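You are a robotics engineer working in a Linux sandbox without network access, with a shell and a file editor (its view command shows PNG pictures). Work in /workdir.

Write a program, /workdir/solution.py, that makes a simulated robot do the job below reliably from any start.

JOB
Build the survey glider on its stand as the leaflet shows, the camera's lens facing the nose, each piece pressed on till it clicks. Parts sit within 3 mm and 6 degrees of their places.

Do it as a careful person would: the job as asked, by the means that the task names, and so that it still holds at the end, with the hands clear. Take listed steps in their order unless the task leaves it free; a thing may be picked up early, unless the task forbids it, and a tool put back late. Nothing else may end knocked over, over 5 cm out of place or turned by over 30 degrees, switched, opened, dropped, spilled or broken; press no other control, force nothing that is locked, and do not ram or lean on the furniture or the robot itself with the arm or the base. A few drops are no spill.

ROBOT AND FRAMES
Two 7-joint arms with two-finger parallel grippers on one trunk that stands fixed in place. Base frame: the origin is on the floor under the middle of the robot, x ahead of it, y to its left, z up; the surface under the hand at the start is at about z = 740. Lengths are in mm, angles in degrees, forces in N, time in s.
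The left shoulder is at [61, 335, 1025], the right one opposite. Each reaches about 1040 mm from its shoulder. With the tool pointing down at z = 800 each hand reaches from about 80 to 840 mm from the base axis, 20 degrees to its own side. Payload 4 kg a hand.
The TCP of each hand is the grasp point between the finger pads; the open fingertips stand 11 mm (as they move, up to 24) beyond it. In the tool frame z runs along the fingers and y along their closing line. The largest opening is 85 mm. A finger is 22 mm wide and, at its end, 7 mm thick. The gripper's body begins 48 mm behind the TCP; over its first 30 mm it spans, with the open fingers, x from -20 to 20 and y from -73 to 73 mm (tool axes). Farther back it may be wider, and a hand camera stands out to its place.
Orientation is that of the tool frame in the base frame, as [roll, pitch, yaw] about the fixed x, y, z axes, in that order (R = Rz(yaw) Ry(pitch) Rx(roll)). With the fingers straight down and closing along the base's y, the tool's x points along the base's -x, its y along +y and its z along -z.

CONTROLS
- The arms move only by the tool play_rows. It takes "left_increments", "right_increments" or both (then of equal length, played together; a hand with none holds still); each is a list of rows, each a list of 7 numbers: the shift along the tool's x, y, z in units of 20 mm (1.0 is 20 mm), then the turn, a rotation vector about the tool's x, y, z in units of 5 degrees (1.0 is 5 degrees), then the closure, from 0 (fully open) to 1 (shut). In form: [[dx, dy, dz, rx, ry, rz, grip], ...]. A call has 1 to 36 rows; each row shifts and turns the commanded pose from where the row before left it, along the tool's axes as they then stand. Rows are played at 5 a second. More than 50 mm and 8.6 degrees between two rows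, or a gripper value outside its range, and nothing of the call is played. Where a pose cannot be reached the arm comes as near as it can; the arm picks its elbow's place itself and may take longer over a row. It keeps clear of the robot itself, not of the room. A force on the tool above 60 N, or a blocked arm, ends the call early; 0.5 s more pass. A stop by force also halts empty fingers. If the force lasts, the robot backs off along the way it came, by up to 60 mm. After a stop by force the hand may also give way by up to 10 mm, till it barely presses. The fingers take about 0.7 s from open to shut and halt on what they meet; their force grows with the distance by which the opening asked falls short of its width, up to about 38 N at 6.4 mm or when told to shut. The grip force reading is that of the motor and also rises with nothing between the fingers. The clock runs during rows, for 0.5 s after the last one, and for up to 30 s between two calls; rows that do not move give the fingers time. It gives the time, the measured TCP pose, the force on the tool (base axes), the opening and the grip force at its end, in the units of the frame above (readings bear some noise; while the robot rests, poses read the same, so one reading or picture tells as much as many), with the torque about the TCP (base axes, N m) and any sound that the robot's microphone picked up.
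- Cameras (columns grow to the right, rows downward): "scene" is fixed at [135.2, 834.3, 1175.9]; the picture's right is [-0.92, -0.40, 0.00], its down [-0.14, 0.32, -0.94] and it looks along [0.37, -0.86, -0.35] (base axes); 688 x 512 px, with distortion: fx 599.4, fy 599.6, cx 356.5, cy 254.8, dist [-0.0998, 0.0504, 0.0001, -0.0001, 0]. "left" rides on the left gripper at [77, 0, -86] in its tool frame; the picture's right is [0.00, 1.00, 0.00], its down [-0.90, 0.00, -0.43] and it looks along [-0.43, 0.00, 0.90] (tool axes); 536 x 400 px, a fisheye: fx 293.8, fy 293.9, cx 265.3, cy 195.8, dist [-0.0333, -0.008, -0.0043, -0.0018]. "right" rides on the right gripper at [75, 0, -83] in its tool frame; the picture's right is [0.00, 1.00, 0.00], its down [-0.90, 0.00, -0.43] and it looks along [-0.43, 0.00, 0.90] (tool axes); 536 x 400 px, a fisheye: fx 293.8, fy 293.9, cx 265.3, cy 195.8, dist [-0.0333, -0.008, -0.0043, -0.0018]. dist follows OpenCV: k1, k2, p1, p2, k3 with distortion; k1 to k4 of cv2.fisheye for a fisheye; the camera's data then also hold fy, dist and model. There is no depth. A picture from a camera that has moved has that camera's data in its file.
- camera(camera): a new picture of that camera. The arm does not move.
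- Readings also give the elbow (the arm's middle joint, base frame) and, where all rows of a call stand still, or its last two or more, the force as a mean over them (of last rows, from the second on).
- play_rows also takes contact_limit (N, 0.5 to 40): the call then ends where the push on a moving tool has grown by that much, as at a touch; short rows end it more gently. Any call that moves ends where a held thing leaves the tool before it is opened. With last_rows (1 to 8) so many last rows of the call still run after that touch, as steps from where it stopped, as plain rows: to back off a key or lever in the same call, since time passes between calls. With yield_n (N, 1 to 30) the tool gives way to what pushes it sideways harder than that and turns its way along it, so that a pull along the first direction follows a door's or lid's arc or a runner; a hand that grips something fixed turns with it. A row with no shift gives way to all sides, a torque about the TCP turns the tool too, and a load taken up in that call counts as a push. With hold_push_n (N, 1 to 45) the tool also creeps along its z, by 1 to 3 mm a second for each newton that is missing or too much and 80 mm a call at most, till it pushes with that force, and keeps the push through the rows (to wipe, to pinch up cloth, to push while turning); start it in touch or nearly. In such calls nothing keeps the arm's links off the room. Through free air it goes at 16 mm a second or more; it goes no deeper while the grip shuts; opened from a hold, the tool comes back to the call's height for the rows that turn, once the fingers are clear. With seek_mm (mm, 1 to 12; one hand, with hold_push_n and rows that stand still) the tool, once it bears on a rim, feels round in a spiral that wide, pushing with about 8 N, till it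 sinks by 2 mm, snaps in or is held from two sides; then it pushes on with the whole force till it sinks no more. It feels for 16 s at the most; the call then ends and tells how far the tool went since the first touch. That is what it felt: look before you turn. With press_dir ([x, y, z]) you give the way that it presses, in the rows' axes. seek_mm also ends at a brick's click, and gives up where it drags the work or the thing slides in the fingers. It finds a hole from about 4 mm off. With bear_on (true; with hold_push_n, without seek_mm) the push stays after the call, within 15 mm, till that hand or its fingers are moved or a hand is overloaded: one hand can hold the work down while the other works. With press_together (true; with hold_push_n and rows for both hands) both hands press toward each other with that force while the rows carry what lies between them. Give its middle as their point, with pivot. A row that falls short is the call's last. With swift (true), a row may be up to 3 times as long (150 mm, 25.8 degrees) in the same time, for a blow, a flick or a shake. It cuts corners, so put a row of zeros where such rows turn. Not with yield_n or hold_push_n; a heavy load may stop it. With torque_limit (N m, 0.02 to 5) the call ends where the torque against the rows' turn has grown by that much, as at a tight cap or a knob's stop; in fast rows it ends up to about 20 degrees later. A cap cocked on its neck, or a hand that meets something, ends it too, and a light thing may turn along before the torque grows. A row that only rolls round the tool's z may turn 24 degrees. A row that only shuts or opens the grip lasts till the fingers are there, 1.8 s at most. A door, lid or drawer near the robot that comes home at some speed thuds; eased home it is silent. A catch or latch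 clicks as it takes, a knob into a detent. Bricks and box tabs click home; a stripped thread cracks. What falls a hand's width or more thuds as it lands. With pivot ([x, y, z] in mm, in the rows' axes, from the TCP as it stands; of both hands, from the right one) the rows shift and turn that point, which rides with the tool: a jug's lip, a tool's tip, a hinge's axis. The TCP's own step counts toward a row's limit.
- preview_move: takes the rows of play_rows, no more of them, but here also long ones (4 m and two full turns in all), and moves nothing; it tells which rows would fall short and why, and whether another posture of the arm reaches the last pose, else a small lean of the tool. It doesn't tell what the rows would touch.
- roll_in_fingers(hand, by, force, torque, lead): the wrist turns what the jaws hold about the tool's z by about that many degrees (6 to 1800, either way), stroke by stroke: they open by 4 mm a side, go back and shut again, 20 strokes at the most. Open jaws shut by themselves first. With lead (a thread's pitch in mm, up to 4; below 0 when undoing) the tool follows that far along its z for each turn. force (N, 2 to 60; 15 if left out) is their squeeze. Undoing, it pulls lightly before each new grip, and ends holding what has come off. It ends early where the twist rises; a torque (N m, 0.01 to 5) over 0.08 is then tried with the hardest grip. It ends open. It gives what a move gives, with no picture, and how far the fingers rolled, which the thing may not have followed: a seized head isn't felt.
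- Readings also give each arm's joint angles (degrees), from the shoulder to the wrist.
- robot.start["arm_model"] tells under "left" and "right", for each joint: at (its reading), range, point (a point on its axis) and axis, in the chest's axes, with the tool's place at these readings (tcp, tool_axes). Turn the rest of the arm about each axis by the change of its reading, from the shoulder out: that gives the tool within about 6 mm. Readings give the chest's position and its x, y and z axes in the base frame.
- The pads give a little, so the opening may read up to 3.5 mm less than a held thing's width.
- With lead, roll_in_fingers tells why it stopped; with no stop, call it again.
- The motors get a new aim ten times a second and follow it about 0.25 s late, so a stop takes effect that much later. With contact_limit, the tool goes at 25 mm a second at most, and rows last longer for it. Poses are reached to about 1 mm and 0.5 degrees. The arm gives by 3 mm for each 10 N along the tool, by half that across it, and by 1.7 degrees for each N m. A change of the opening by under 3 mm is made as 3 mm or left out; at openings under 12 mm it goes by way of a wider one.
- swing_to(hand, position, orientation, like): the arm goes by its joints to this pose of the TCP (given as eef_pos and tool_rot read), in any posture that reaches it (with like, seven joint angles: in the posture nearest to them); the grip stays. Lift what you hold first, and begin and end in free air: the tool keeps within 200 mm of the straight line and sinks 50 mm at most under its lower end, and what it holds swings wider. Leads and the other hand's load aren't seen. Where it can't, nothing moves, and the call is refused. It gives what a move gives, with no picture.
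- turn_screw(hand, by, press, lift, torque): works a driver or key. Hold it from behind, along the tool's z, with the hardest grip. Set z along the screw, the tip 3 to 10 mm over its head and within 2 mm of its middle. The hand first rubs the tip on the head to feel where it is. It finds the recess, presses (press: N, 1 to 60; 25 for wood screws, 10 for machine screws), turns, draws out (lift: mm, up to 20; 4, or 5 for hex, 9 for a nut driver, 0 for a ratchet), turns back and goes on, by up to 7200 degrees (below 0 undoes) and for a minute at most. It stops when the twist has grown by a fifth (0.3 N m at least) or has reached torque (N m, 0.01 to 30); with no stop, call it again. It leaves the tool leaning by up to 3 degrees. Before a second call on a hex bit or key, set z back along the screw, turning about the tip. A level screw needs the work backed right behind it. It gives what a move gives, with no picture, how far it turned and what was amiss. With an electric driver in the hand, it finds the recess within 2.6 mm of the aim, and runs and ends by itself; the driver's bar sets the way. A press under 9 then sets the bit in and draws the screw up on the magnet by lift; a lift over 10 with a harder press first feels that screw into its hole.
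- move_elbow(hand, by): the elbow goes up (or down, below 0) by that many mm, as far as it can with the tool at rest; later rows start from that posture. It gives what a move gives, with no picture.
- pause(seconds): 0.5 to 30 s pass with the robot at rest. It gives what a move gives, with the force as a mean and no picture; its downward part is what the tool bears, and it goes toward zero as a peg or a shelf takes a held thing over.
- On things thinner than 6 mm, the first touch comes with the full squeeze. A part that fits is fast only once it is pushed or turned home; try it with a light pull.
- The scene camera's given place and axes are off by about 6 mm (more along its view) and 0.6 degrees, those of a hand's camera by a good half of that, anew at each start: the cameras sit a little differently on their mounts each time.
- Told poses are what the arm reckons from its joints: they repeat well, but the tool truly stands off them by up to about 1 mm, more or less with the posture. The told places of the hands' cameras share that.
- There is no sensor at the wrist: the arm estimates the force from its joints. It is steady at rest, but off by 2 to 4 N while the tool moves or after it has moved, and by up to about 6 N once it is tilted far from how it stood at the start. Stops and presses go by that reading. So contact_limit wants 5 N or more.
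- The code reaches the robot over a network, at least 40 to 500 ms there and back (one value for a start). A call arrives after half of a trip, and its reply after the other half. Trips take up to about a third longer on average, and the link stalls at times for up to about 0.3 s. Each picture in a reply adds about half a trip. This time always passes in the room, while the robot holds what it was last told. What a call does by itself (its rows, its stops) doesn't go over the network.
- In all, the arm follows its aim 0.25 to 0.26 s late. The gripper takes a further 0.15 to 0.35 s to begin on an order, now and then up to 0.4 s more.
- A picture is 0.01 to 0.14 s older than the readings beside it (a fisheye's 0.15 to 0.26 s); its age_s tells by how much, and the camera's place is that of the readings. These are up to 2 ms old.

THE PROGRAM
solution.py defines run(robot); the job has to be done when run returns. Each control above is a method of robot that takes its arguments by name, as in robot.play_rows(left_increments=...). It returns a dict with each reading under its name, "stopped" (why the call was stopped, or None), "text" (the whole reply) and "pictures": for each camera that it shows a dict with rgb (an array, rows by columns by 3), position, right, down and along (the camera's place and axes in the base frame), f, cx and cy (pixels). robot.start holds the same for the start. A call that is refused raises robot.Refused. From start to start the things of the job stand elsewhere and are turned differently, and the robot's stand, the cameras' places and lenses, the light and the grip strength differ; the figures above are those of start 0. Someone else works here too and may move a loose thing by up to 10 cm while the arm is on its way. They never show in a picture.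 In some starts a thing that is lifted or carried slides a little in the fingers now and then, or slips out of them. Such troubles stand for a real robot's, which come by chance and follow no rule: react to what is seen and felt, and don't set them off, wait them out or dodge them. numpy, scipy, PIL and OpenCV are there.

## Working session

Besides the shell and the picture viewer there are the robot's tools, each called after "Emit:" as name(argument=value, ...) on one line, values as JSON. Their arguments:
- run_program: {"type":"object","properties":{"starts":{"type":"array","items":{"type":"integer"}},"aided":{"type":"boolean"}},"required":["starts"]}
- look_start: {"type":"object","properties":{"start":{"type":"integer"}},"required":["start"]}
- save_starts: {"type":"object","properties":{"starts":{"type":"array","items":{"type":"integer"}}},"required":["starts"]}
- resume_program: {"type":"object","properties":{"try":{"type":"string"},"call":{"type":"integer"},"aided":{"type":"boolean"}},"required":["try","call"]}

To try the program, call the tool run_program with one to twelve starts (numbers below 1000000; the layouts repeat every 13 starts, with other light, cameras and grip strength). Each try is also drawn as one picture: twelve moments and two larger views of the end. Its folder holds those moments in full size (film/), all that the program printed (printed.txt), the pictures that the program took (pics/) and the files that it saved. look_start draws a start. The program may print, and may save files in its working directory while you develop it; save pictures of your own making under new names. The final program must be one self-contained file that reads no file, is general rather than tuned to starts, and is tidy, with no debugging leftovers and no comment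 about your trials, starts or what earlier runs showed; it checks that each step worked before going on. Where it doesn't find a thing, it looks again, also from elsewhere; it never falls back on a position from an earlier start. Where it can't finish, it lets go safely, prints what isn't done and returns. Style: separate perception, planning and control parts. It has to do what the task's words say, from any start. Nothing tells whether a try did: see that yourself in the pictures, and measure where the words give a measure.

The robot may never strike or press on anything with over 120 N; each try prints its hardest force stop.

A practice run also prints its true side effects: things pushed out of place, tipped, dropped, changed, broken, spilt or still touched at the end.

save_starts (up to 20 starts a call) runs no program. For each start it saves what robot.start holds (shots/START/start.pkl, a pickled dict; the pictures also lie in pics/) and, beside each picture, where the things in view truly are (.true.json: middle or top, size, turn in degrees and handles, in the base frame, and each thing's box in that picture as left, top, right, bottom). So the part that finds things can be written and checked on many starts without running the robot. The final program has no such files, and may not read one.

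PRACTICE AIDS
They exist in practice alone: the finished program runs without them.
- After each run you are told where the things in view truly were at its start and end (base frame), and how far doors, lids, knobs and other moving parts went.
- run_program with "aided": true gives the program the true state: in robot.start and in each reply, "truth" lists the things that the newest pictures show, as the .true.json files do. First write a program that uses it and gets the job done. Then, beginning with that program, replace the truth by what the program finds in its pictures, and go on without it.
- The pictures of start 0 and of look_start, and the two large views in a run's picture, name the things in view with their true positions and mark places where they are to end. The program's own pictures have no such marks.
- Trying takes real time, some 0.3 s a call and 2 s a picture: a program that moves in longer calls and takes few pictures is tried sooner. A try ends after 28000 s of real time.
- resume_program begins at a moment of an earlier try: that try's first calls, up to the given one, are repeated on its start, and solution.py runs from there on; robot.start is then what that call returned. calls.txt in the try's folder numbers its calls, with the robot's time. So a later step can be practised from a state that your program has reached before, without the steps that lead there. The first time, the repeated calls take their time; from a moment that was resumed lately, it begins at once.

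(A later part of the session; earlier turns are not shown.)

Emit:
resume_program(try="030_start56", call=406)

```text
start 56: the program ran to its end; ended at 714 s after 57 calls; force stops 0; side effects: none; picture: runs/033_start56/film.png
truly, at the start (base frame, mm): glider stand middle [508.0, 40.0, 783.0], turned -90.0 degrees; fuselage beam middle [490.0, 132.0, 759.0], turned -90.0 degrees; long jumbo pin middle [342.0, -170.0, 753.0], turned -144.0 degrees; long jumbo pin middle [451.0, -210.0, 756.0], turned -42.0 degrees; long jumbo pin middle [428.0, -299.0, 756.0], turned -28.0 degrees; long jumbo pin middle [415.0, -208.0, 756.0], turned -8.0 degrees; short jumbo pin middle [358.0, -240.0, 756.0], turned -16.0 degrees; short jumbo pin middle [447.0, -135.0, 756.0], turned 2.0 degrees; green-tipped wing middle [593.0, 296.0, 762.0], turned -88.0 degrees; red-tipped wing middle [598.0, -160.0, 762.0], turned -92.0 degrees; wing clamp middle [424.0, 311.0, 759.0], turned -89.0 degrees; tailplane middle [507.0, -295.0, 759.0], turned 86.0 degrees; tail fin middle [467.0, 273.0, 756.0], turned 174.0 degrees; canopy middle [494.0, 393.0, 760.0], turned 113.0 degrees; camera pod middle [416.0, 367.0, 764.0], turned 51.0 degrees; glider board middle [500.0, 40.0, 750.0], turned -90.0 degrees
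truly, at the end (base frame, mm): glider stand middle [508.0, 40.0, 783.0], turned -90.0 degrees; fuselage beam middle [498.0, 40.0, 809.0], turned -90.0 degrees; long jumbo pin middle [568.0, 40.0, 828.0], turned 166.0 degrees; long jumbo pin middle [468.0, 40.0, 828.0], turned 168.0 degrees; long jumbo pin middle [488.0, 40.0, 828.0], turned -102.0 degrees; long jumbo pin middle [588.0, 40.0, 828.0], turned 10.0 degrees; short jumbo pin middle [428.0, 40.0, 818.0], turned -79.0 degrees; short jumbo pin middle [528.0, 40.0, 818.0], turned 179.0 degrees; green-tipped wing middle [593.0, 296.0, 762.0], turned -88.0 degrees; red-tipped wing middle [598.0, -160.0, 762.0], turned -92.0 degrees; wing clamp middle [424.0, 311.0, 759.0], turned -89.0 degrees; tailplane middle [507.0, -295.0, 759.0], turned 86.0 degrees; tail fin middle [467.0, 273.0, 756.0], turned 174.0 degrees; canopy middle [494.0, 393.0, 760.0], turned 113.0 degrees; camera pod middle [416.0, 367.0, 764.0], turned 51.0 degrees; teal t-shirt middle [693.0, -460.0, 772.0], its own corners (two of the hem, then the upper outer ends) [[614.0, -465.0, 741.0], [686.0, -456.0, 741.0], [743.0, -559.0, 741.0], [638.0, -384.0, 741.0]], the middle of its top edge [777.0, -483.0, 745.0], 21% lying open
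short pin in hole 6: done
Stopping: dev stop.
Not done: green-tipped wing, red-tipped wing, wing clamp, tailplane, fin, canopy, camera pod.
```

```bash
cd /workdir && ls src dev | head -100 && wc -l src/*
```

```text
dev:
ba.py
ba_show.py
backups
base.py
build.py
cal1.py
cal2.py
cal3.py
cam.py
cand1.py
cl.py
cmp.py
colstat.py
crops.py
dbg1.py
dbg2.py
depth.py
det1.py
det2.py
elb.py
exp9.py
exp_drop.py
fb.py
fin.py
find1.py
find2.py
foot2.py
foot56.py
gaps.py
grip1.py
held1.py
held2.py
hooks.py
hover.py
lay.py
lg.py
lint.py
mix1.py
mix2.py
ov.py
pin1.py
pin2.py
plan1.py
plan2.py
pm.py
prof1.py
put1.py
reach1.py
replay.py
rest1.py
rest2.py
route1.py
route2.py
seat1.py
sheet.py
snd.py
st.py
st_023_start0_d5.pkl
st_023_start3_d5.pkl
st_023_start4_d0.pkl
st_023_start7_d0.pkl
stray1.py
sub.py
sup.py
surv.py
surv2.py
surv3.py
surv4.py
surv5.py
surv6.py
tools.py
track1.py
track2.py
views.py
wid.py

src:
a_geometry.py
b_models.py
c2_search.py
c3_measure.py
c_vision.py
d_arms.py
e_plan.py
f_control.py
g_job.py
   201 src/a_geometry.py
   299 src/b_models.py
   347 src/c2_search.py
   112 src/c3_measure.py
   301 src/c_vision.py
   116 src/d_arms.py
   511 src/e_plan.py
   164 src/f_control.py
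   538 src/g_job.py
  2589 total
```

```bash
cd /workdir && cat dev/surv6.py && cat dev/foot2.py && cat dev/build.py
```

```text
"""surv6.py RUN...: survey of any run; lists finds with belief, seen and carve; '!' marks those far from the truth"""
from fin import *
import sol
_e=sol.explain; OUT=[]
def ex(pixels,source,maps,known,board):
    r=_e(pixels,source,maps,known,board)
    if r and r[1].support>.42:
        k,b=r; c=apply(b.place,k.shape.centre); e=min([np.linalg.norm(c-t['centre']) for t in T if t['name']==k.name],default=999)
        A=carve(apply(b.place,k.core)[None],maps,known); f=A.mean()
        if k in (SHORT_PIN,) or f<.2 or e>15 or b.support<.62: OUT.append(f"{k.name[:3]}{'' if e<15 else '!'} s{b.support:.2f}/n{b.seen:.0f}/c{f:.2f}/p{(A>.2).mean():.2f}/z{(np.abs(A)<.01).mean():.2f}")
    return r
sol.explain=ex
for run in sys.argv[1:]:
    T=truth(int(run.split('start')[-1])); t0=time.time(); OUT.clear()
    if os.path.exists(run_dir(run)+'/fin.pkl'): os.remove(run_dir(run)+'/fin.pkl')
    sc=Final(run).b.scene; print(run,f'{time.time()-t0:.0f}s',[p.kind.name for p in sc.missing()],'  '.join(dict.fromkeys(OUT)),flush=True)
"""foot2.py RUN t0 t1 x y: what explain gives for each patch in the views of a search"""
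from views import *
import sol
R=RunData(sys.argv[1]); t0,t1=map(float,sys.argv[2:4]); P0=np.array(sys.argv[4:6],float); st=R.state(t0+.05); b=builder(st); sc=b.scene
if sc.hold: sc.hold.piece.place=None
sc.hold=None
V=[R.view(k) for k in sorted(R.pics) if t0<R.times.get(k,1e9)<=t1+1]; print(len(V)); ims=[]
_e=sol.explain
def ex(pixels,source,maps,known,board):
    t=time.process_time(); r=_e(pixels,source,maps,known,board); spot=source.view.ground(pixels.mean(0),BOARD_TOP+8); near=np.linalg.norm(spot[:2]-P0)<40
    s=f'     {"*" if near else " "} patch {len(pixels)} {spot.round()} {time.process_time()-t:.1f}s'
    if r:
        k,q=r; A=carve(apply(q.place,k.core)[None],maps,known); print(s,'=>',f'b{belief(k,q,known,board):.2f} s{q.support:.2f} n{q.seen:.0f} e{q.evidence:.0f}',apply(q.place,k.shape.centre).round(1).tolist(),q.place[:3,2].round(2),f'c{A.mean():.2f}/p{(A>.2).mean():.2f}/z{(np.abs(A)<.01).mean():.2f}',[round(support_in(q,t.view),2) for t in q.traces])
        if belief(k,q,known,board)>.37: ims.extend(label(draw([t],200,20),str(apply(q.place,k.shape.centre).round())) for t in q.traces[:3])
    elif near or os.environ.get('ALL'): print(s)
    return r
sol.explain=ex
for sel in sys.argv[6:] or [':']:
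    a,z=[int(x) if x else None for x in sel.split(':')]; t=time.process_time(); print('views',sel)
    r=discover([sc.missing()[0].kind],V[a:z],sc.things(),sc.board); print([(round(w,2),apply(q,k.shape.centre).round(1).tolist()) for w,k,q in r],f'{time.process_time()-t:.0f}s')
if ims: grid(ims[:36],'/workdir/v/a.png',6)
"""build.py [final] | [until N] [state FILE]"""
import sys
names=['a_geometry','b_models','c_vision','c2_search','c3_measure','d_arms','e_plan','f_control','g_job']
s=''.join(open(f'/workdir/src/{n}.py').read() for n in names)
import re
s=re.sub(r'\n{2,}# =====',r'\n\n\n# =====',s)
a=sys.argv[1:]
if 'final' not in a:
    until=int(a[a.index('until')+1]) if 'until' in a else None
    state=open(a[a.index('state')+1],'rb').read() if 'state' in a else None
    s+=f'\n_UNTIL={until}\n_STATE={state!r}\n'+open('/workdir/dev/hooks.py').read()
if 'exp' in a: s+=open(a[a.index('exp')+1]).read()
open('/workdir/solution.py','w').write(s); compile(s,'solution.py','exec'); print(len(s.split('\n')),'lines')
```

```bash
cd /workdir && python3 dev/build.py final && python3 dev/lint.py; cp -r src dev/backups/src_0605; cat src/c2_search.py
```

```text
2596 lines
unused def run
unused def __post_init__
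undefined set()

# ======================================================================================================
# Perception: finding things
# ======================================================================================================

LYING_SLACK, STRAY_SLACK = (15, 15, 4, 5, 5, 20), (8, 8, 8, 15, 15, 15)
SURE, LIKELY, POSSIBLE = 0.6, 0.48, 0.37


def calibrate_on_pads(views):
    """Shifts the common mount of one open hand's views till the finger pads stand where the pictures show them."""
    rest = Shape([solid for i, solid in enumerate(fingers(85).solids) if i not in (0, 5)])
    pads = Body(PADS, np.eye(4), (6, 6, 6, 0.01, 0.01, 0.01))
    fit([pads], [view.seen_from(np.eye(4), [(rest, np.eye(4))]) for view in views], reaches=(20, 12, 6, 3, 2))
    for view in views:
        view.mount = shift(-pads.place[:3, 3]) @ view.mount


def calibrate_on_board(board, view_sets):
    """Turns each hand's mount about the pads till all views agree on the board. Gives the board's pose."""
    body = Body(BOARD_WITH_RACK, board, (5, 5, 0.1, 0.01, 0.01, 2))
    fit([body], sum(view_sets, []), reaches=(6, 4, 3),
        loose=[(views, (0.01, 0.01, 0.01, 0.1, 0.1, 0.1)) for views in view_sets])
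    return body.place


def top_view(views, colour, corner, cell, size):
    """A map of the board's plane: for each cell, how much of the views that show it see the colour there (0 to 1)."""
    cells = np.dstack([pixel_grid(size) * cell + corner, np.full(size, BOARD_TOP)])
    total, weight = np.zeros(size), np.full(size, 1e-3)
    for view in views:
        pixels = view.project(cells).astype(np.float32)
        free = view.uncovered([]).astype(np.float32)
        share = cv2.remap(free, pixels, None, cv2.INTER_NEAREST) * unit(view.eye - cells)[..., 2] ** 4
        total, weight = total + share * cv2.remap(view.alike(colour), pixels, None, cv2.INTER_LINEAR), weight + share
    return (total / weight).astype(np.float32)


def best_match(picture, stencil):
    """The highest correlation of a stencil with a picture, and the pixel of the stencil's corner there."""
    _, score, _, at = cv2.minMaxLoc(cv2.matchTemplate(picture, stencil, cv2.TM_CCORR))
    return score, np.array(at)


def find_board(views):
    """The pose of the board, with x pointing away from the robot, or None."""
    corner, cell = np.array([0.0, -800.0]), 5.0
    green, tried = top_view(views, "board", corner, cell, (320, 220)), []
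    for yaw in range(-30, 31, 2):
        points = np.dstack([(pixel_grid((201, 141)) - (70, 100)) * cell, np.zeros((201, 141))])
        inside, near = (over_board(points, turn(Z * yaw), margin) for margin in (-4, 25))
        score, at = best_match(green, (2.0 * inside - near).astype(np.float32))
        tried.append((score, shift((*((at + (70, 100)) * cell + corner), BOARD_TOP)) @ turn(Z * yaw)))
    board = Body(BOARD_WITH_RACK, max(tried, key=lambda entry: entry[0])[1], (30, 30, 0.01, 0.01, 0.01, 10))
    fit([board], views, reaches=(20, 10, 5, 3))
    return board.place if board.support > 0.2 else None


def find_leaflet(views, board):
    """The pose of the leaflet, which leans on its easel behind the board."""
    across, up = np.meshgrid(np.linspace(-1.15, 1.15, 17), np.linspace(-0.15, 1.15, 11))
    points = np.stack([148 * up, 210 * across, 8 + 257 * up], -1).reshape(-1, 3)
    sign = np.where((np.abs(across) < 1) & (up > 0) & (up < 1), 1.0, -1.0).ravel()
    places = [board @ shift((x, y, TABLE_TOP - BOARD_TOP)) @ turn(Z * yaw) for x in range(130, 280, 15)
              for y in range(-210, 211, 20) for yaw in range(-20, 21, 5)]
    points, scores = np.array([apply(place, points) for place in places]), 0.0
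    for view in views:
        paper = (cv2.blur(view.alike("white"), (7, 7)) - 0.35) * view.uncovered([])
        seen = cv2.remap(paper, view.project(points).astype(np.float32), None, cv2.INTER_NEAREST)
        scores = scores + seen @ sign
    leaflet = Body(LEAFLET, places[np.argmax(scores)], (15, 15, 0.01, 0.01, 0.01, 5))
    fit([leaflet], views, reaches=(12, 6, 3))
    return leaflet.place


def beyond_board(points, board, margin=0.0):
    """How far points lie outside the board's outline, once that is widened by a margin; 0 inside."""
    return np.maximum(np.abs(apply(inverse(board), points)[..., :2]) - np.add((150, 390), margin), 0).max(-1)


def over_board(points, board, margin=0.0):
    return beyond_board(points, board, margin) == 0


def disc(size):
    return cv2.getStructuringElement(cv2.MORPH_ELLIPSE, (size, size))


def foot_among(known, part=FOOT):
    return [(part, place) for shape, place in known if shape is STAND.shape]


def over_foot(point, known):
    return any(foot.solids[0].distance(apply(inverse(place), (*point[:2], FOOT_LEVEL - 4))) < 0
               for foot, place in foot_among(known))


class ColourMap:
    """Where a view shows a colour, with the beam's holes and rings filled in.

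    free masks the pixels in which a piece of that colour would show against the known things.
    """

    def __init__(self, view, colour, known):
        self.view, self.colour, self.known = view, colour, known
        self.alike = cv2.morphologyEx(view.alike(colour), cv2.MORPH_CLOSE, disc(15 if colour == "red" else 3))
        merging = [(Shape([solid]), place) for shape, place in known for solid in shape.solids
                   if solid.colour == colour or shape is LEAFLET or colour == "dark" and shape is not RACK]
        self.free = view.uncovered(merging)
        if colour == "dark":
            self.add_foot([entry for entry in merging if entry[0].solids != FOOT.solids], foot_among(known, FOOT_TOP))

    def add_foot(self, over, foot):
        """On the stand's dark foot, where nothing lies over it, takes what is darker still for the colour."""
        bare = self.view.uncovered(over) & ~self.view.uncovered(foot, 0)
        if bare.any():
            light = np.log(cv2.GaussianBlur(self.view.rgb, (0, 0), 0.8).max(-1))
            darker = cv2.morphologyEx(ramp(np.median(light[bare]) - light, 0.2, 0.6), cv2.MORPH_CLOSE, disc(7))
            self.alike, self.free = np.where(bare, darker, self.alike), self.free | bare

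    def level_under(self, pixels, board):
        """The height of what a piece that shows as a patch would lie on: the stand's foot, the board or the table."""
        if over_foot(self.view.ground(pixels.mean(0), FOOT_LEVEL + 8), self.known):
            return FOOT_LEVEL
        return BOARD_TOP if over_board(self.view.ground(pixels.mean(0), BOARD_TOP + 8), board) else TABLE_TOP

    def around(self, pixels, reach):
        """The map from -0.5 to 0.5, and 0 where it can't tell. Out of reach of a patch the colour counts little."""
        off_patch = np.ones(self.free.shape, np.uint8)
        off_patch[pixels[:, 1], pixels[:, 0]] = 0
        near = cv2.distanceTransform(off_patch, cv2.DIST_L2, 3) < reach
        return np.minimum(self.alike - 0.5, np.where(near, 0.5, 0.1).astype(np.float32)) * self.free

    def patches(self, board):
        """Each patch of the colour on or near the board, as (how unclear it is, pixels)."""
        view, whole = self.view, self.view.uncovered([], 5)
        mask = cv2.morphologyEx(((self.alike > 0.5) & self.free).astype(np.uint8), cv2.MORPH_OPEN, np.ones((3, 3)))
        _, labels, stats, _ = cv2.connectedComponentsWithStats(mask)
        for label in np.nonzero(stats[1:, cv2.CC_STAT_AREA] >= 40)[0] + 1:
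            pixels = np.argwhere(labels == label)[:, ::-1]
            points = view.ground(pixels, BOARD_TOP + 8)
            pixels = pixels[over_board(points, board @ shift(X * 60), 160) & (unit(view.eye - points)[:, 2] > 0.6)]
            if len(pixels) >= 40:
                spot, cut = view.ground(pixels.mean(0), BOARD_TOP), not whole[pixels[:, 1], pixels[:, 0]].all()
                yield np.linalg.norm(spot - view.eye) + 200 * cut + 200 * (not over_board(spot, board)), pixels


def stencil_of(view, shape, place, zoom):
    """A picture of a shape, positive on it and negative just around it; also the pixel of that picture's corner."""
    polygons = [view.patch(solid, place) * zoom for solid in shape.solids]
    corner = np.floor(np.vstack(polygons).min(0)) - 3
    size = (np.ceil(np.vstack(polygons).max(0)) + 4 - corner).astype(int)
    covered = np.zeros(size[::-1], np.uint8)
    for polygon in polygons:
        cv2.fillConvexPoly(covered, ((polygon - corner) * 8).round().astype(np.int32), 1, shift=3)
    rim = cv2.dilate(covered, np.ones((5, 5), np.uint8)) - covered
    return (covered - 0.7 * rim).astype(np.float32), corner


def lying_guesses(kind, pixels, source, board):
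    """Poses in which a piece that rests on something level would cover a patch of a colour map; best first."""
    view, level = source.view, source.level_under(pixels, board)
    spot = view.ground(pixels.mean(0), level + 8)
    size = view.size_of(kind.shape, spot)
    if not 0.08 * size ** 2 < len(pixels) < 14 * size ** 2:
        return []
    zoom = min(1.0, 30 / size)
    low, high = (pixels.min(0) - 2 * size - 12) * zoom, (pixels.max(0) + 2 * size + 12) * zoom
    picture = cv2.warpAffine(cv2.GaussianBlur(source.around(pixels, size / 2), (0, 0), 0.4 / zoom),
                             np.column_stack([zoom * np.eye(2), -low]), tuple(np.ceil(high - low).astype(int)))
    found = []
    for rank, up in enumerate(kind.ups):
        tried = []
        for yaw in np.linspace(0, 360, 4 * int(np.clip(kind.shape.radius / 5, 6, 18)), endpoint=False):
            place = shift((*spot[:2], level)) @ turn(Z * yaw) @ kind.resting(up)
            stencil, corner = stencil_of(view, kind.shape, place, zoom)
            if (np.array(stencil.shape) <= picture.shape).all():
                score, at = best_match(picture, stencil)
                middle = apply(place, kind.shape.centre)
                moved = view.ground(view.project(middle) + (at + low - corner) / zoom, middle[2])
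                tried.append((2 * score / np.abs(stencil).sum(), shift(moved - middle) @ place))
        found += [(score - 0.03 * (rank > 0), place) for score, place in distinct(kind, tried, 2 if rank else 4, 0.3)]
    found.sort(key=lambda entry: -entry[0])
    return [place for score, place in found if score > found[0][0] - 0.15]


def carve(points, maps, known):
    """How far (-2 to 1) some colour maps agree that points lie in a piece of their colour; 0 where none can tell."""
    grid, total, weight = points.reshape(-1, *points.shape[-2:]), 0.0, 1.0
    for each in maps:
        pixels, sight = each.view.project(grid).astype(np.float32), (grid - each.view.eye).reshape(-1, 3)
        free, alike = (cv2.remap(picture.astype(np.float32), pixels, None, cv2.INTER_LINEAR).ravel()
                       for picture in (each.free, each.alike))
        free *= first_hit(each.view.eye, unit(sight), known) > np.linalg.norm(sight, axis=1)
        total, weight = total + free * (3 * ramp(alike, 0.15, 0.6) - 2), weight + free
    return np.where(points[..., 2] < TABLE_TOP, -2.0, (total / weight).reshape(points.shape[:-1]))


def stray_guesses(kind, pixels, source, maps, known):
    """Poses, at any height and tilt, in which a piece would be on a patch of one colour map and on its colour in all.

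    A hundred random poses are each improved by trial and error; the best of them come first.
    """
    sweep = np.array([source.view.ground(pixels[::len(pixels) // 40], height) for height in range(744, 890, 3)])
    agreed = carve(sweep, maps, known) > 0.55
    if agreed.any(0).mean() < 0.4 or len(pixels) > 8 * source.view.size_of(kind.shape, sweep.mean((0, 1))) ** 2:
        return []
    cloud, reach, cell = sweep[agreed], 1.3 * kind.shape.radius, np.clip(kind.shape.radius / 16, 2, 4)
    low = np.maximum(np.percentile(cloud, 10, axis=0) - reach, (-np.inf, -np.inf, TABLE_TOP - 8))
    high = np.minimum(np.percentile(cloud, 90, axis=0) + reach, (np.inf, np.inf, 900))
    room = carve(np.stack(np.meshgrid(*map(np.arange, low, high, [cell] * 3), indexing="ij"), -1), maps, known)
    random = np.random.default_rng(0)
    points = kind.core - kind.shape.centre
    levers = [np.linalg.norm(cross(points, axis), axis=1).max() for axis in (X, Y, Z)]
    turns = Rotation.random(12000, random)
    middles = random.choice(cloud, len(turns)) - turns.apply(random.choice(points, len(turns)))
    for spread in (12, 8, 6, 5, 4, 3, 2, 1.5, 1, 0):
        cells = (turns.as_matrix() @ points.T + (middles - low)[..., None]).swapaxes(0, 1) / cell
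        scores = map_coordinates(gaussian_filter(room, spread / 3 / cell), cells, order=1, cval=-2).mean(1)
        best = scores.reshape(100, -1).argmax(1) + np.arange(0, len(scores), len(scores) // 100)
        found = [(scores[i], pose(turns[i].as_matrix(), middles[i]) @ shift(-kind.shape.centre)) for i in best]
        noise = random.normal(0, spread, (4000, 6)) * random.random((4000, 1))
        turns = turns[best.repeat(40)] * Rotation.from_rotvec(noise[:, :3] / levers)
        middles = middles[best.repeat(40)] + noise[:, 3:]
    return [place for _, place in distinct(kind, found, 6, max(0.1, scores.max() - 0.15))]


def distinct(kind, scored, count, least):
    """The best few of some (score, pose) that score more than least, leaving out near repeats."""
    kept = []
    for score, place in sorted(scored, key=lambda entry: -entry[0]):
        if score > least and len(kept) < count and not any(similar(kind, place, p) for _, p in kept):
            kept.append((score, place))
    return kept


def similar(kind, a, b):
    """Whether two poses of a piece differ so little that a fit would lead from one to the other."""
    return any(distance < 10 and twist < 35
               for distance, twist in (apart(a @ twin, b, kind.shape.centre) for twin in kind.twins))


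def best_views(views, shape, place, count=4):
    """Those of the views that show a placed shape, nearest first."""
    middle = apply(place, shape.centre)
    showing = [view for view in views if view.shows(view.project(middle), 12)]
    return sorted(showing, key=lambda view: np.linalg.norm(middle - view.eye))[:count]


def refine(kind, place, views, blockers, slack=LYING_SLACK):
    """The fitted body of a piece that lies near a pose."""
    body = Body(kind.shape, place, slack)
    views = best_views(views, kind.shape, place)
    if views:
        fit([body], views, blockers, reaches=(8, 4, 3, 2))
    return body


def credit(kind, body):
    """The evidence for a fitted piece, with a bonus if it lies the usual way up."""
    usual = min(angle(body.place[2, :3] @ twin[:3, :3], kind.ups[0]) for twin in kind.twins) < 45
    return body.evidence + 0.03 * body.seen * usual


def remeasure(kind, place, views, blockers):
    """Like refine, but also tries the poses that a fit can't reach: slid along the piece, or turned to look alike."""
    best = refine(kind, place, views, blockers)
    lengthwise = np.eye(3)[np.ptp(kind.shape.corners, axis=0).argmax()]
    for slide in (10, -10):
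        if best.support < 0.7:
            rival = refine(kind, best.place @ shift(slide * lengthwise), views, blockers)
            best = rival if rival.evidence > best.evidence + 3 else best
    rivals = [refine(kind, best.place @ mix_up, views, blockers) for mix_up in kind.mix_ups]
    return max([best, *rivals], key=lambda body: credit(kind, body) + 3 * (body is best))


def belief(kind, body, known, board):
    """How far a find can be trusted: its support, less if little of it shows or if it lies off the board.

    Allows for the faint outline of black on the stand's foot.
    """
    middle = apply(body.place, body.pivot)
    faint = kind.colour == "dark" and over_foot(middle, known)
    return body.support - 10 / (body.seen + 40) - 0.1 * (not over_board(middle, board)) + 0.12 * faint


def is_plausible(kind, body, maps, known, board):
    """Whether a fitted piece neither floats nor is sunk in the ground, the foot or the rack, and is on its colour.

    A pin may stand in the rack. If a long stretch of the outline fits well, less of the colour has to show.
    """
    rack = [] if kind in PINS and abs(body.place[2, 2]) > 0.9 else [(RACK, board)]
    to_ground, to_foot, to_rack, to_any = (gap(kind.shape, body.place, things)
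                                           for things in ([(GROUND, board)], foot_among(known), rack, known))
    if to_ground < -7 or to_foot < -3.5 or to_rack < -5 or min(to_ground, to_any) > 7:
        return False
    agreed = carve(apply(body.place, kind.core)[None], maps, known)
    return agreed.mean() > 0.1 or body.support > 0.68 and body.seen > 110 and (agreed > 0.2).mean() > 0.3


def explain(pixels, source, maps, known, board):
    """The (kind, body) that fits a patch best: lying on the ground or else, given enough views, anywhere. Or None."""
    def best_fits(guesses, slack, count, least):
        fits = [(kind, refine(kind, place, views, known, slack)) for kind in kinds for place in guesses(kind)]
        fits = ((kind, remeasure(kind, body.place, views, known))
                for kind, body in sorted(fits, key=lambda entry: -credit(*entry))[:count + 2] if body.support > least)
        return list(itertools.islice((f for f in fits if is_plausible(*f, maps, known, board)), count))

    views, kinds = [each.view for each in maps], [kind for kind in KINDS if kind.colour == source.colour]
    found = best_fits(lambda kind: lying_guesses(kind, pixels, source, board), LYING_SLACK, 1, 0.3)
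    if len(views) > 3 and kinds != [STAND] and not any(body.support > 0.66 for _, body in found):
        spot = source.view.ground(pixels.mean(0), BOARD_TOP)
        near = heapq.nsmallest(6, maps, key=lambda each: np.linalg.norm(each.view.eye - spot))
        found += best_fits(lambda kind: stray_guesses(kind, pixels, source, near, known), STRAY_SLACK, 3, 0.45)
    return max(found, key=lambda entry: credit(*entry), default=None)


def discover(wanted, views, known, board):
    """Finds pieces of one colour beside the known (shape, pose); wanted lists a kind for each piece.

    Gives (belief, kind, pose): first the sure finds, then the best of the possible ones that don't overlap these.
    """
    wanted, known, finds, doubtful, tried_spots = list(wanted), list(known), [], [], []
    maps = [ColourMap(view, wanted[0].colour, known) for view in views]
    patches = [(*patch, source) for source in maps for patch in source.patches(board)]
    for _, pixels, source in sorted(patches, key=lambda patch: patch[0]):
        while wanted and len(pixels := pixels[source.free[pixels[:, 1], pixels[:, 0]]]) >= 40:
            spot = source.view.ground(pixels.mean(0), BOARD_TOP + 8)
            if sum(np.linalg.norm(spot - tried_spot) < 15 for tried_spot in tried_spots) >= 2:
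                break
            tried_spots.append(spot)
            kind, body = explain(pixels, source, maps, known, board) or (None, None)
            if kind not in wanted:
                break
            if (trust := belief(kind, body, known, board)) < SURE:
                doubtful.append((trust, kind, body.place))
                break
            finds.append((trust, kind, body.place))
            wanted.remove(kind)
            known.append((kind.shape, body.place))
            for each in maps:
                each.free &= each.view.uncovered(known[-1:])
    for trust, kind, place in sorted(doubtful, key=lambda entry: -entry[0]):
        if trust > POSSIBLE and kind in wanted and gap(kind.shape, place, [(k.shape, p) for _, k, p in finds]) > -3:
            finds.append((trust, kind, place))
            wanted.remove(kind)
    return finds
```

```bash
cd /workdir && ls runs | tr '\n' ' '; (timeout 500 python3 dev/surv6.py 029_start48 024_start45 030_start57 030_start56 2>&1 | tail -20)
```

```text
002_start0 003_start0 004_start0 005_start0 006_start18 007_start13 008_start15 008_start20 010_start1 010_start2 010_start3 010_start4 010_start5 010_start6 011_start3 012_start3 013_start3 014_start3 014_start4 015_start3 016_start3 017_start0 017_start1 017_start2 017_start4 018_start0 019_start10 019_start11 019_start12 019_start5 019_start6 019_start7 019_start8 019_start9 020_start14 020_start26 020_start28 020_start29 020_start30 020_start31 020_start32 020_start33 020_start34 020_start35 020_start36 020_start37 021_start19 021_start23 021_start27 021_start38 021_start39 021_start41 022_start0 022_start3 022_start4 022_start7 022_start9 023_start0 023_start3 023_start4 023_start7 024_start42 024_start43 024_start44 024_start45 024_start46 024_start47 025_start7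 026_start7 027_start4 028_start0 029_start48 029_start49 029_start50 029_start51 029_start52 029_start53 030_start54 030_start55 030_start56 030_start57 030_start58 030_start61 031_start56 032_start56 033_start56 029_start48 33s [] lon s0.60/n352/c0.79/p1.00/z0.00  lon s0.59/n352/c0.79/p1.00/z0.00  sho s0.94/n232/c0.66/p0.90/z0.01  sho s0.82/n156/c-0.11/p0.49/z0.03
024_start45 39s [] sta s0.54/n1629/c0.80/p1.00/z0.00  win s0.72/n187/c0.05/p0.43/z0.01  sho s0.90/n301/c0.73/p0.94/z0.00  sho s0.91/n272/c0.51/p0.82/z0.00
030_start57 56s [] lon s0.77/n302/c0.18/p0.71/z0.04  sho s0.89/n280/c0.50/p0.80/z0.01  sho s0.61/n139/c0.57/p0.96/z0.00  sho s0.61/n139/c0.60/p1.00/z0.00
030_start56 24s [] cam s0.83/n360/c0.20/p0.63/z0.00  sho s0.94/n323/c0.55/p0.84/z0.00  sho s0.86/n271/c0.76/p0.97/z0.01
```

```bash
cd /workdir && grep -n -i "slip\|lost\|search\|mishap\|found" runs/023_start0/log.txt runs/022_start3/log.txt runs/023_start3/log.txt runs/023_start4/log.txt runs/023_start7/log.txt runs/025_start7/log.txt runs/027_start4/log.txt runs/028_start0/log.txt 2>/dev/null | cut -c1-220 | head -60
```

```text
runs/023_start0/log.txt:3:  31.2   found green-tipped wing [553.1, 329.3, 748.3] [-0.  0.  1.]
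runs/023_start0/log.txt:4:  31.2   found red-tipped wing [600.6, -68.9, 748.0] [-0.01  0.    1.  ]
runs/023_start0/log.txt:5:  31.2   found tailplane [490.8, -277.2, 748.4] [-0.04 -0.    1.  ]
runs/023_start0/log.txt:6:  31.2   found beam [500.5, 133.0, 749.8] [-0.01 -0.05  1.  ]
runs/023_start0/log.txt:7:  31.2   found fin [465.9, 290.1, 761.7] [-0.02  0.99 -0.15]
runs/023_start0/log.txt:8:  31.2   found wing clamp [427.3, 316.8, 749.8] [-0.01  0.04  1.  ]
runs/023_start0/log.txt:9:  31.2   found camera pod [465.6, 210.9, 748.6] [-0.01 -0.02  1.  ]
runs/023_start0/log.txt:10:  31.2   found canopy [563.5, 255.0, 758.4] [0.04 1.   0.  ]
runs/023_start0/log.txt:11:  31.2   found long pin [416.9, -60.2, 754.4] [ 0.    1.   -0.04]
runs/023_start0/log.txt:12:  31.2   found long pin [472.3, -152.1, 756.1] [ 0.    1.   -0.04]
runs/023_start0/log.txt:13:  31.2   found long pin [331.8, -342.2, 753.1] [0.   1.   0.02]
runs/023_start0/log.txt:14:  31.2   found long pin [388.0, -357.0, 755.7] [0.   1.   0.04]
runs/023_start0/log.txt:15:  31.2   found short pin [406.1, -143.8, 755.3] [0.   1.   0.01]
runs/023_start0/log.txt:16:  31.2   found short pin [500.4, -135.1, 755.2] [-0.    1.   -0.02]
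runs/023_start0/log.txt:26:  80.1   EXC seat Slip('dropped on purpose')
runs/023_start0/log.txt:27:  83.7  search ['beam']
runs/023_start0/log.txt:28:  93.8   not found beam  
runs/023_start0/log.txt:29: 102.5   not found beam  
runs/023_start0/log.txt:30: 113.1   found beam [485.5, 40.7, 790.7] [0.23 0.17 0.96]
runs/023_start0/log.txt:75: 266.5   EXC seat Slip('dropped on purpose')
runs/023_start0/log.txt:76: 276.0  search ['long pin']
runs/023_start0/log.txt:77: 286.2   not found long pin  
runs/023_start0/log.txt:78: 292.8   not found long pin  
runs/023_start0/log.txt:79: 299.2   found long pin [488.9, 40.8, 813.2] [-0.17  0.16  0.97]
runs/023_start0/log.txt:141: 493.2   EXC seat Slip('dropped on purpose')
runs/023_start0/log.txt:143: 505.9  search ['short pin']
runs/023_start0/log.txt:144: 516.5   not found short pin  
runs/023_start0/log.txt:145: 524.0   not found short pin  
runs/023_start0/log.txt:146: 532.1   found short pin [624.6, -352.0, 749.4] [0.   0.82 0.58]
runs/023_start0/log.txt:148: 547.9   not found short pin  
runs/023_start0/log.txt:150: 547.9   EXC take Mishap('the short pin is no longer where it was seen')
runs/023_start0/log.txt:151: 550.8  search ['short pin']
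runs/023_start0/log.txt:152: 555.0   not found short pin  
runs/023_start0/log.txt:153: 558.6   not found short pin  
runs/023_start0/log.txt:154: 563.7   found short pin [417.7, -14.5, 745.3] [0.   0.63 0.78]
runs/023_start0/log.txt:156: 574.6   not found short pin  
runs/023_start0/log.txt:158: 574.6   EXC take Mishap('the short pin is no longer where it was seen')
runs/023_start0/log.txt:159: 578.9  search ['short pin']
runs/023_start0/log.txt:160: 589.6   not found short pin  
runs/023_start0/log.txt:161: 596.6   not found short pin  
runs/023_start0/log.txt:162: 600.5   not found short pin  
runs/023_start0/log.txt:163: 621.9   not found short pin  
runs/023_start0/log.txt:164: 645.8   not found short pin  
runs/023_start0/log.txt:165: 668.6   found short pin [417.1, -14.5, 746.6] [0.   0.62 0.79]
runs/023_start0/log.txt:167: 680.1   not found short pin  
runs/023_start0/log.txt:169: 680.1   EXC take Mishap('the short pin is no longer where it was seen')
runs/023_start0/log.txt:170: 684.6  search ['short pin']
runs/023_start0/log.txt:171: 695.4   not found short pin  
runs/023_start0/log.txt:172: 702.1   not found short pin  
runs/023_start0/log.txt:173: 706.1   not found short pin  
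runs/023_start0/log.txt:174: 733.4   not found short pin  
runs/023_start0/log.txt:175: 762.4   not found short pin  
runs/023_start0/log.txt:176: 786.1   not found short pin  
runs/023_start0/log.txt:177: 820.0   found short pin [722.6, -411.2, 748.2] [-0.    1.   -0.01]
runs/023_start0/log.txt:199: 913.7   not found short pin  
runs/023_start0/log.txt:201: 913.7   EXC take Mishap('the short pin is no longer where it was seen')
runs/023_start0/log.txt:202: 919.2  search ['short pin']
runs/023_start0/log.txt:203: 923.3   not found short pin  
runs/023_start0/log.txt:204: 926.4   not found short pin  
runs/023_start0/log.txt:205: 931.0   found short pin [418.7, -13.6, 750.1] [0.  0.6 0.8]
```

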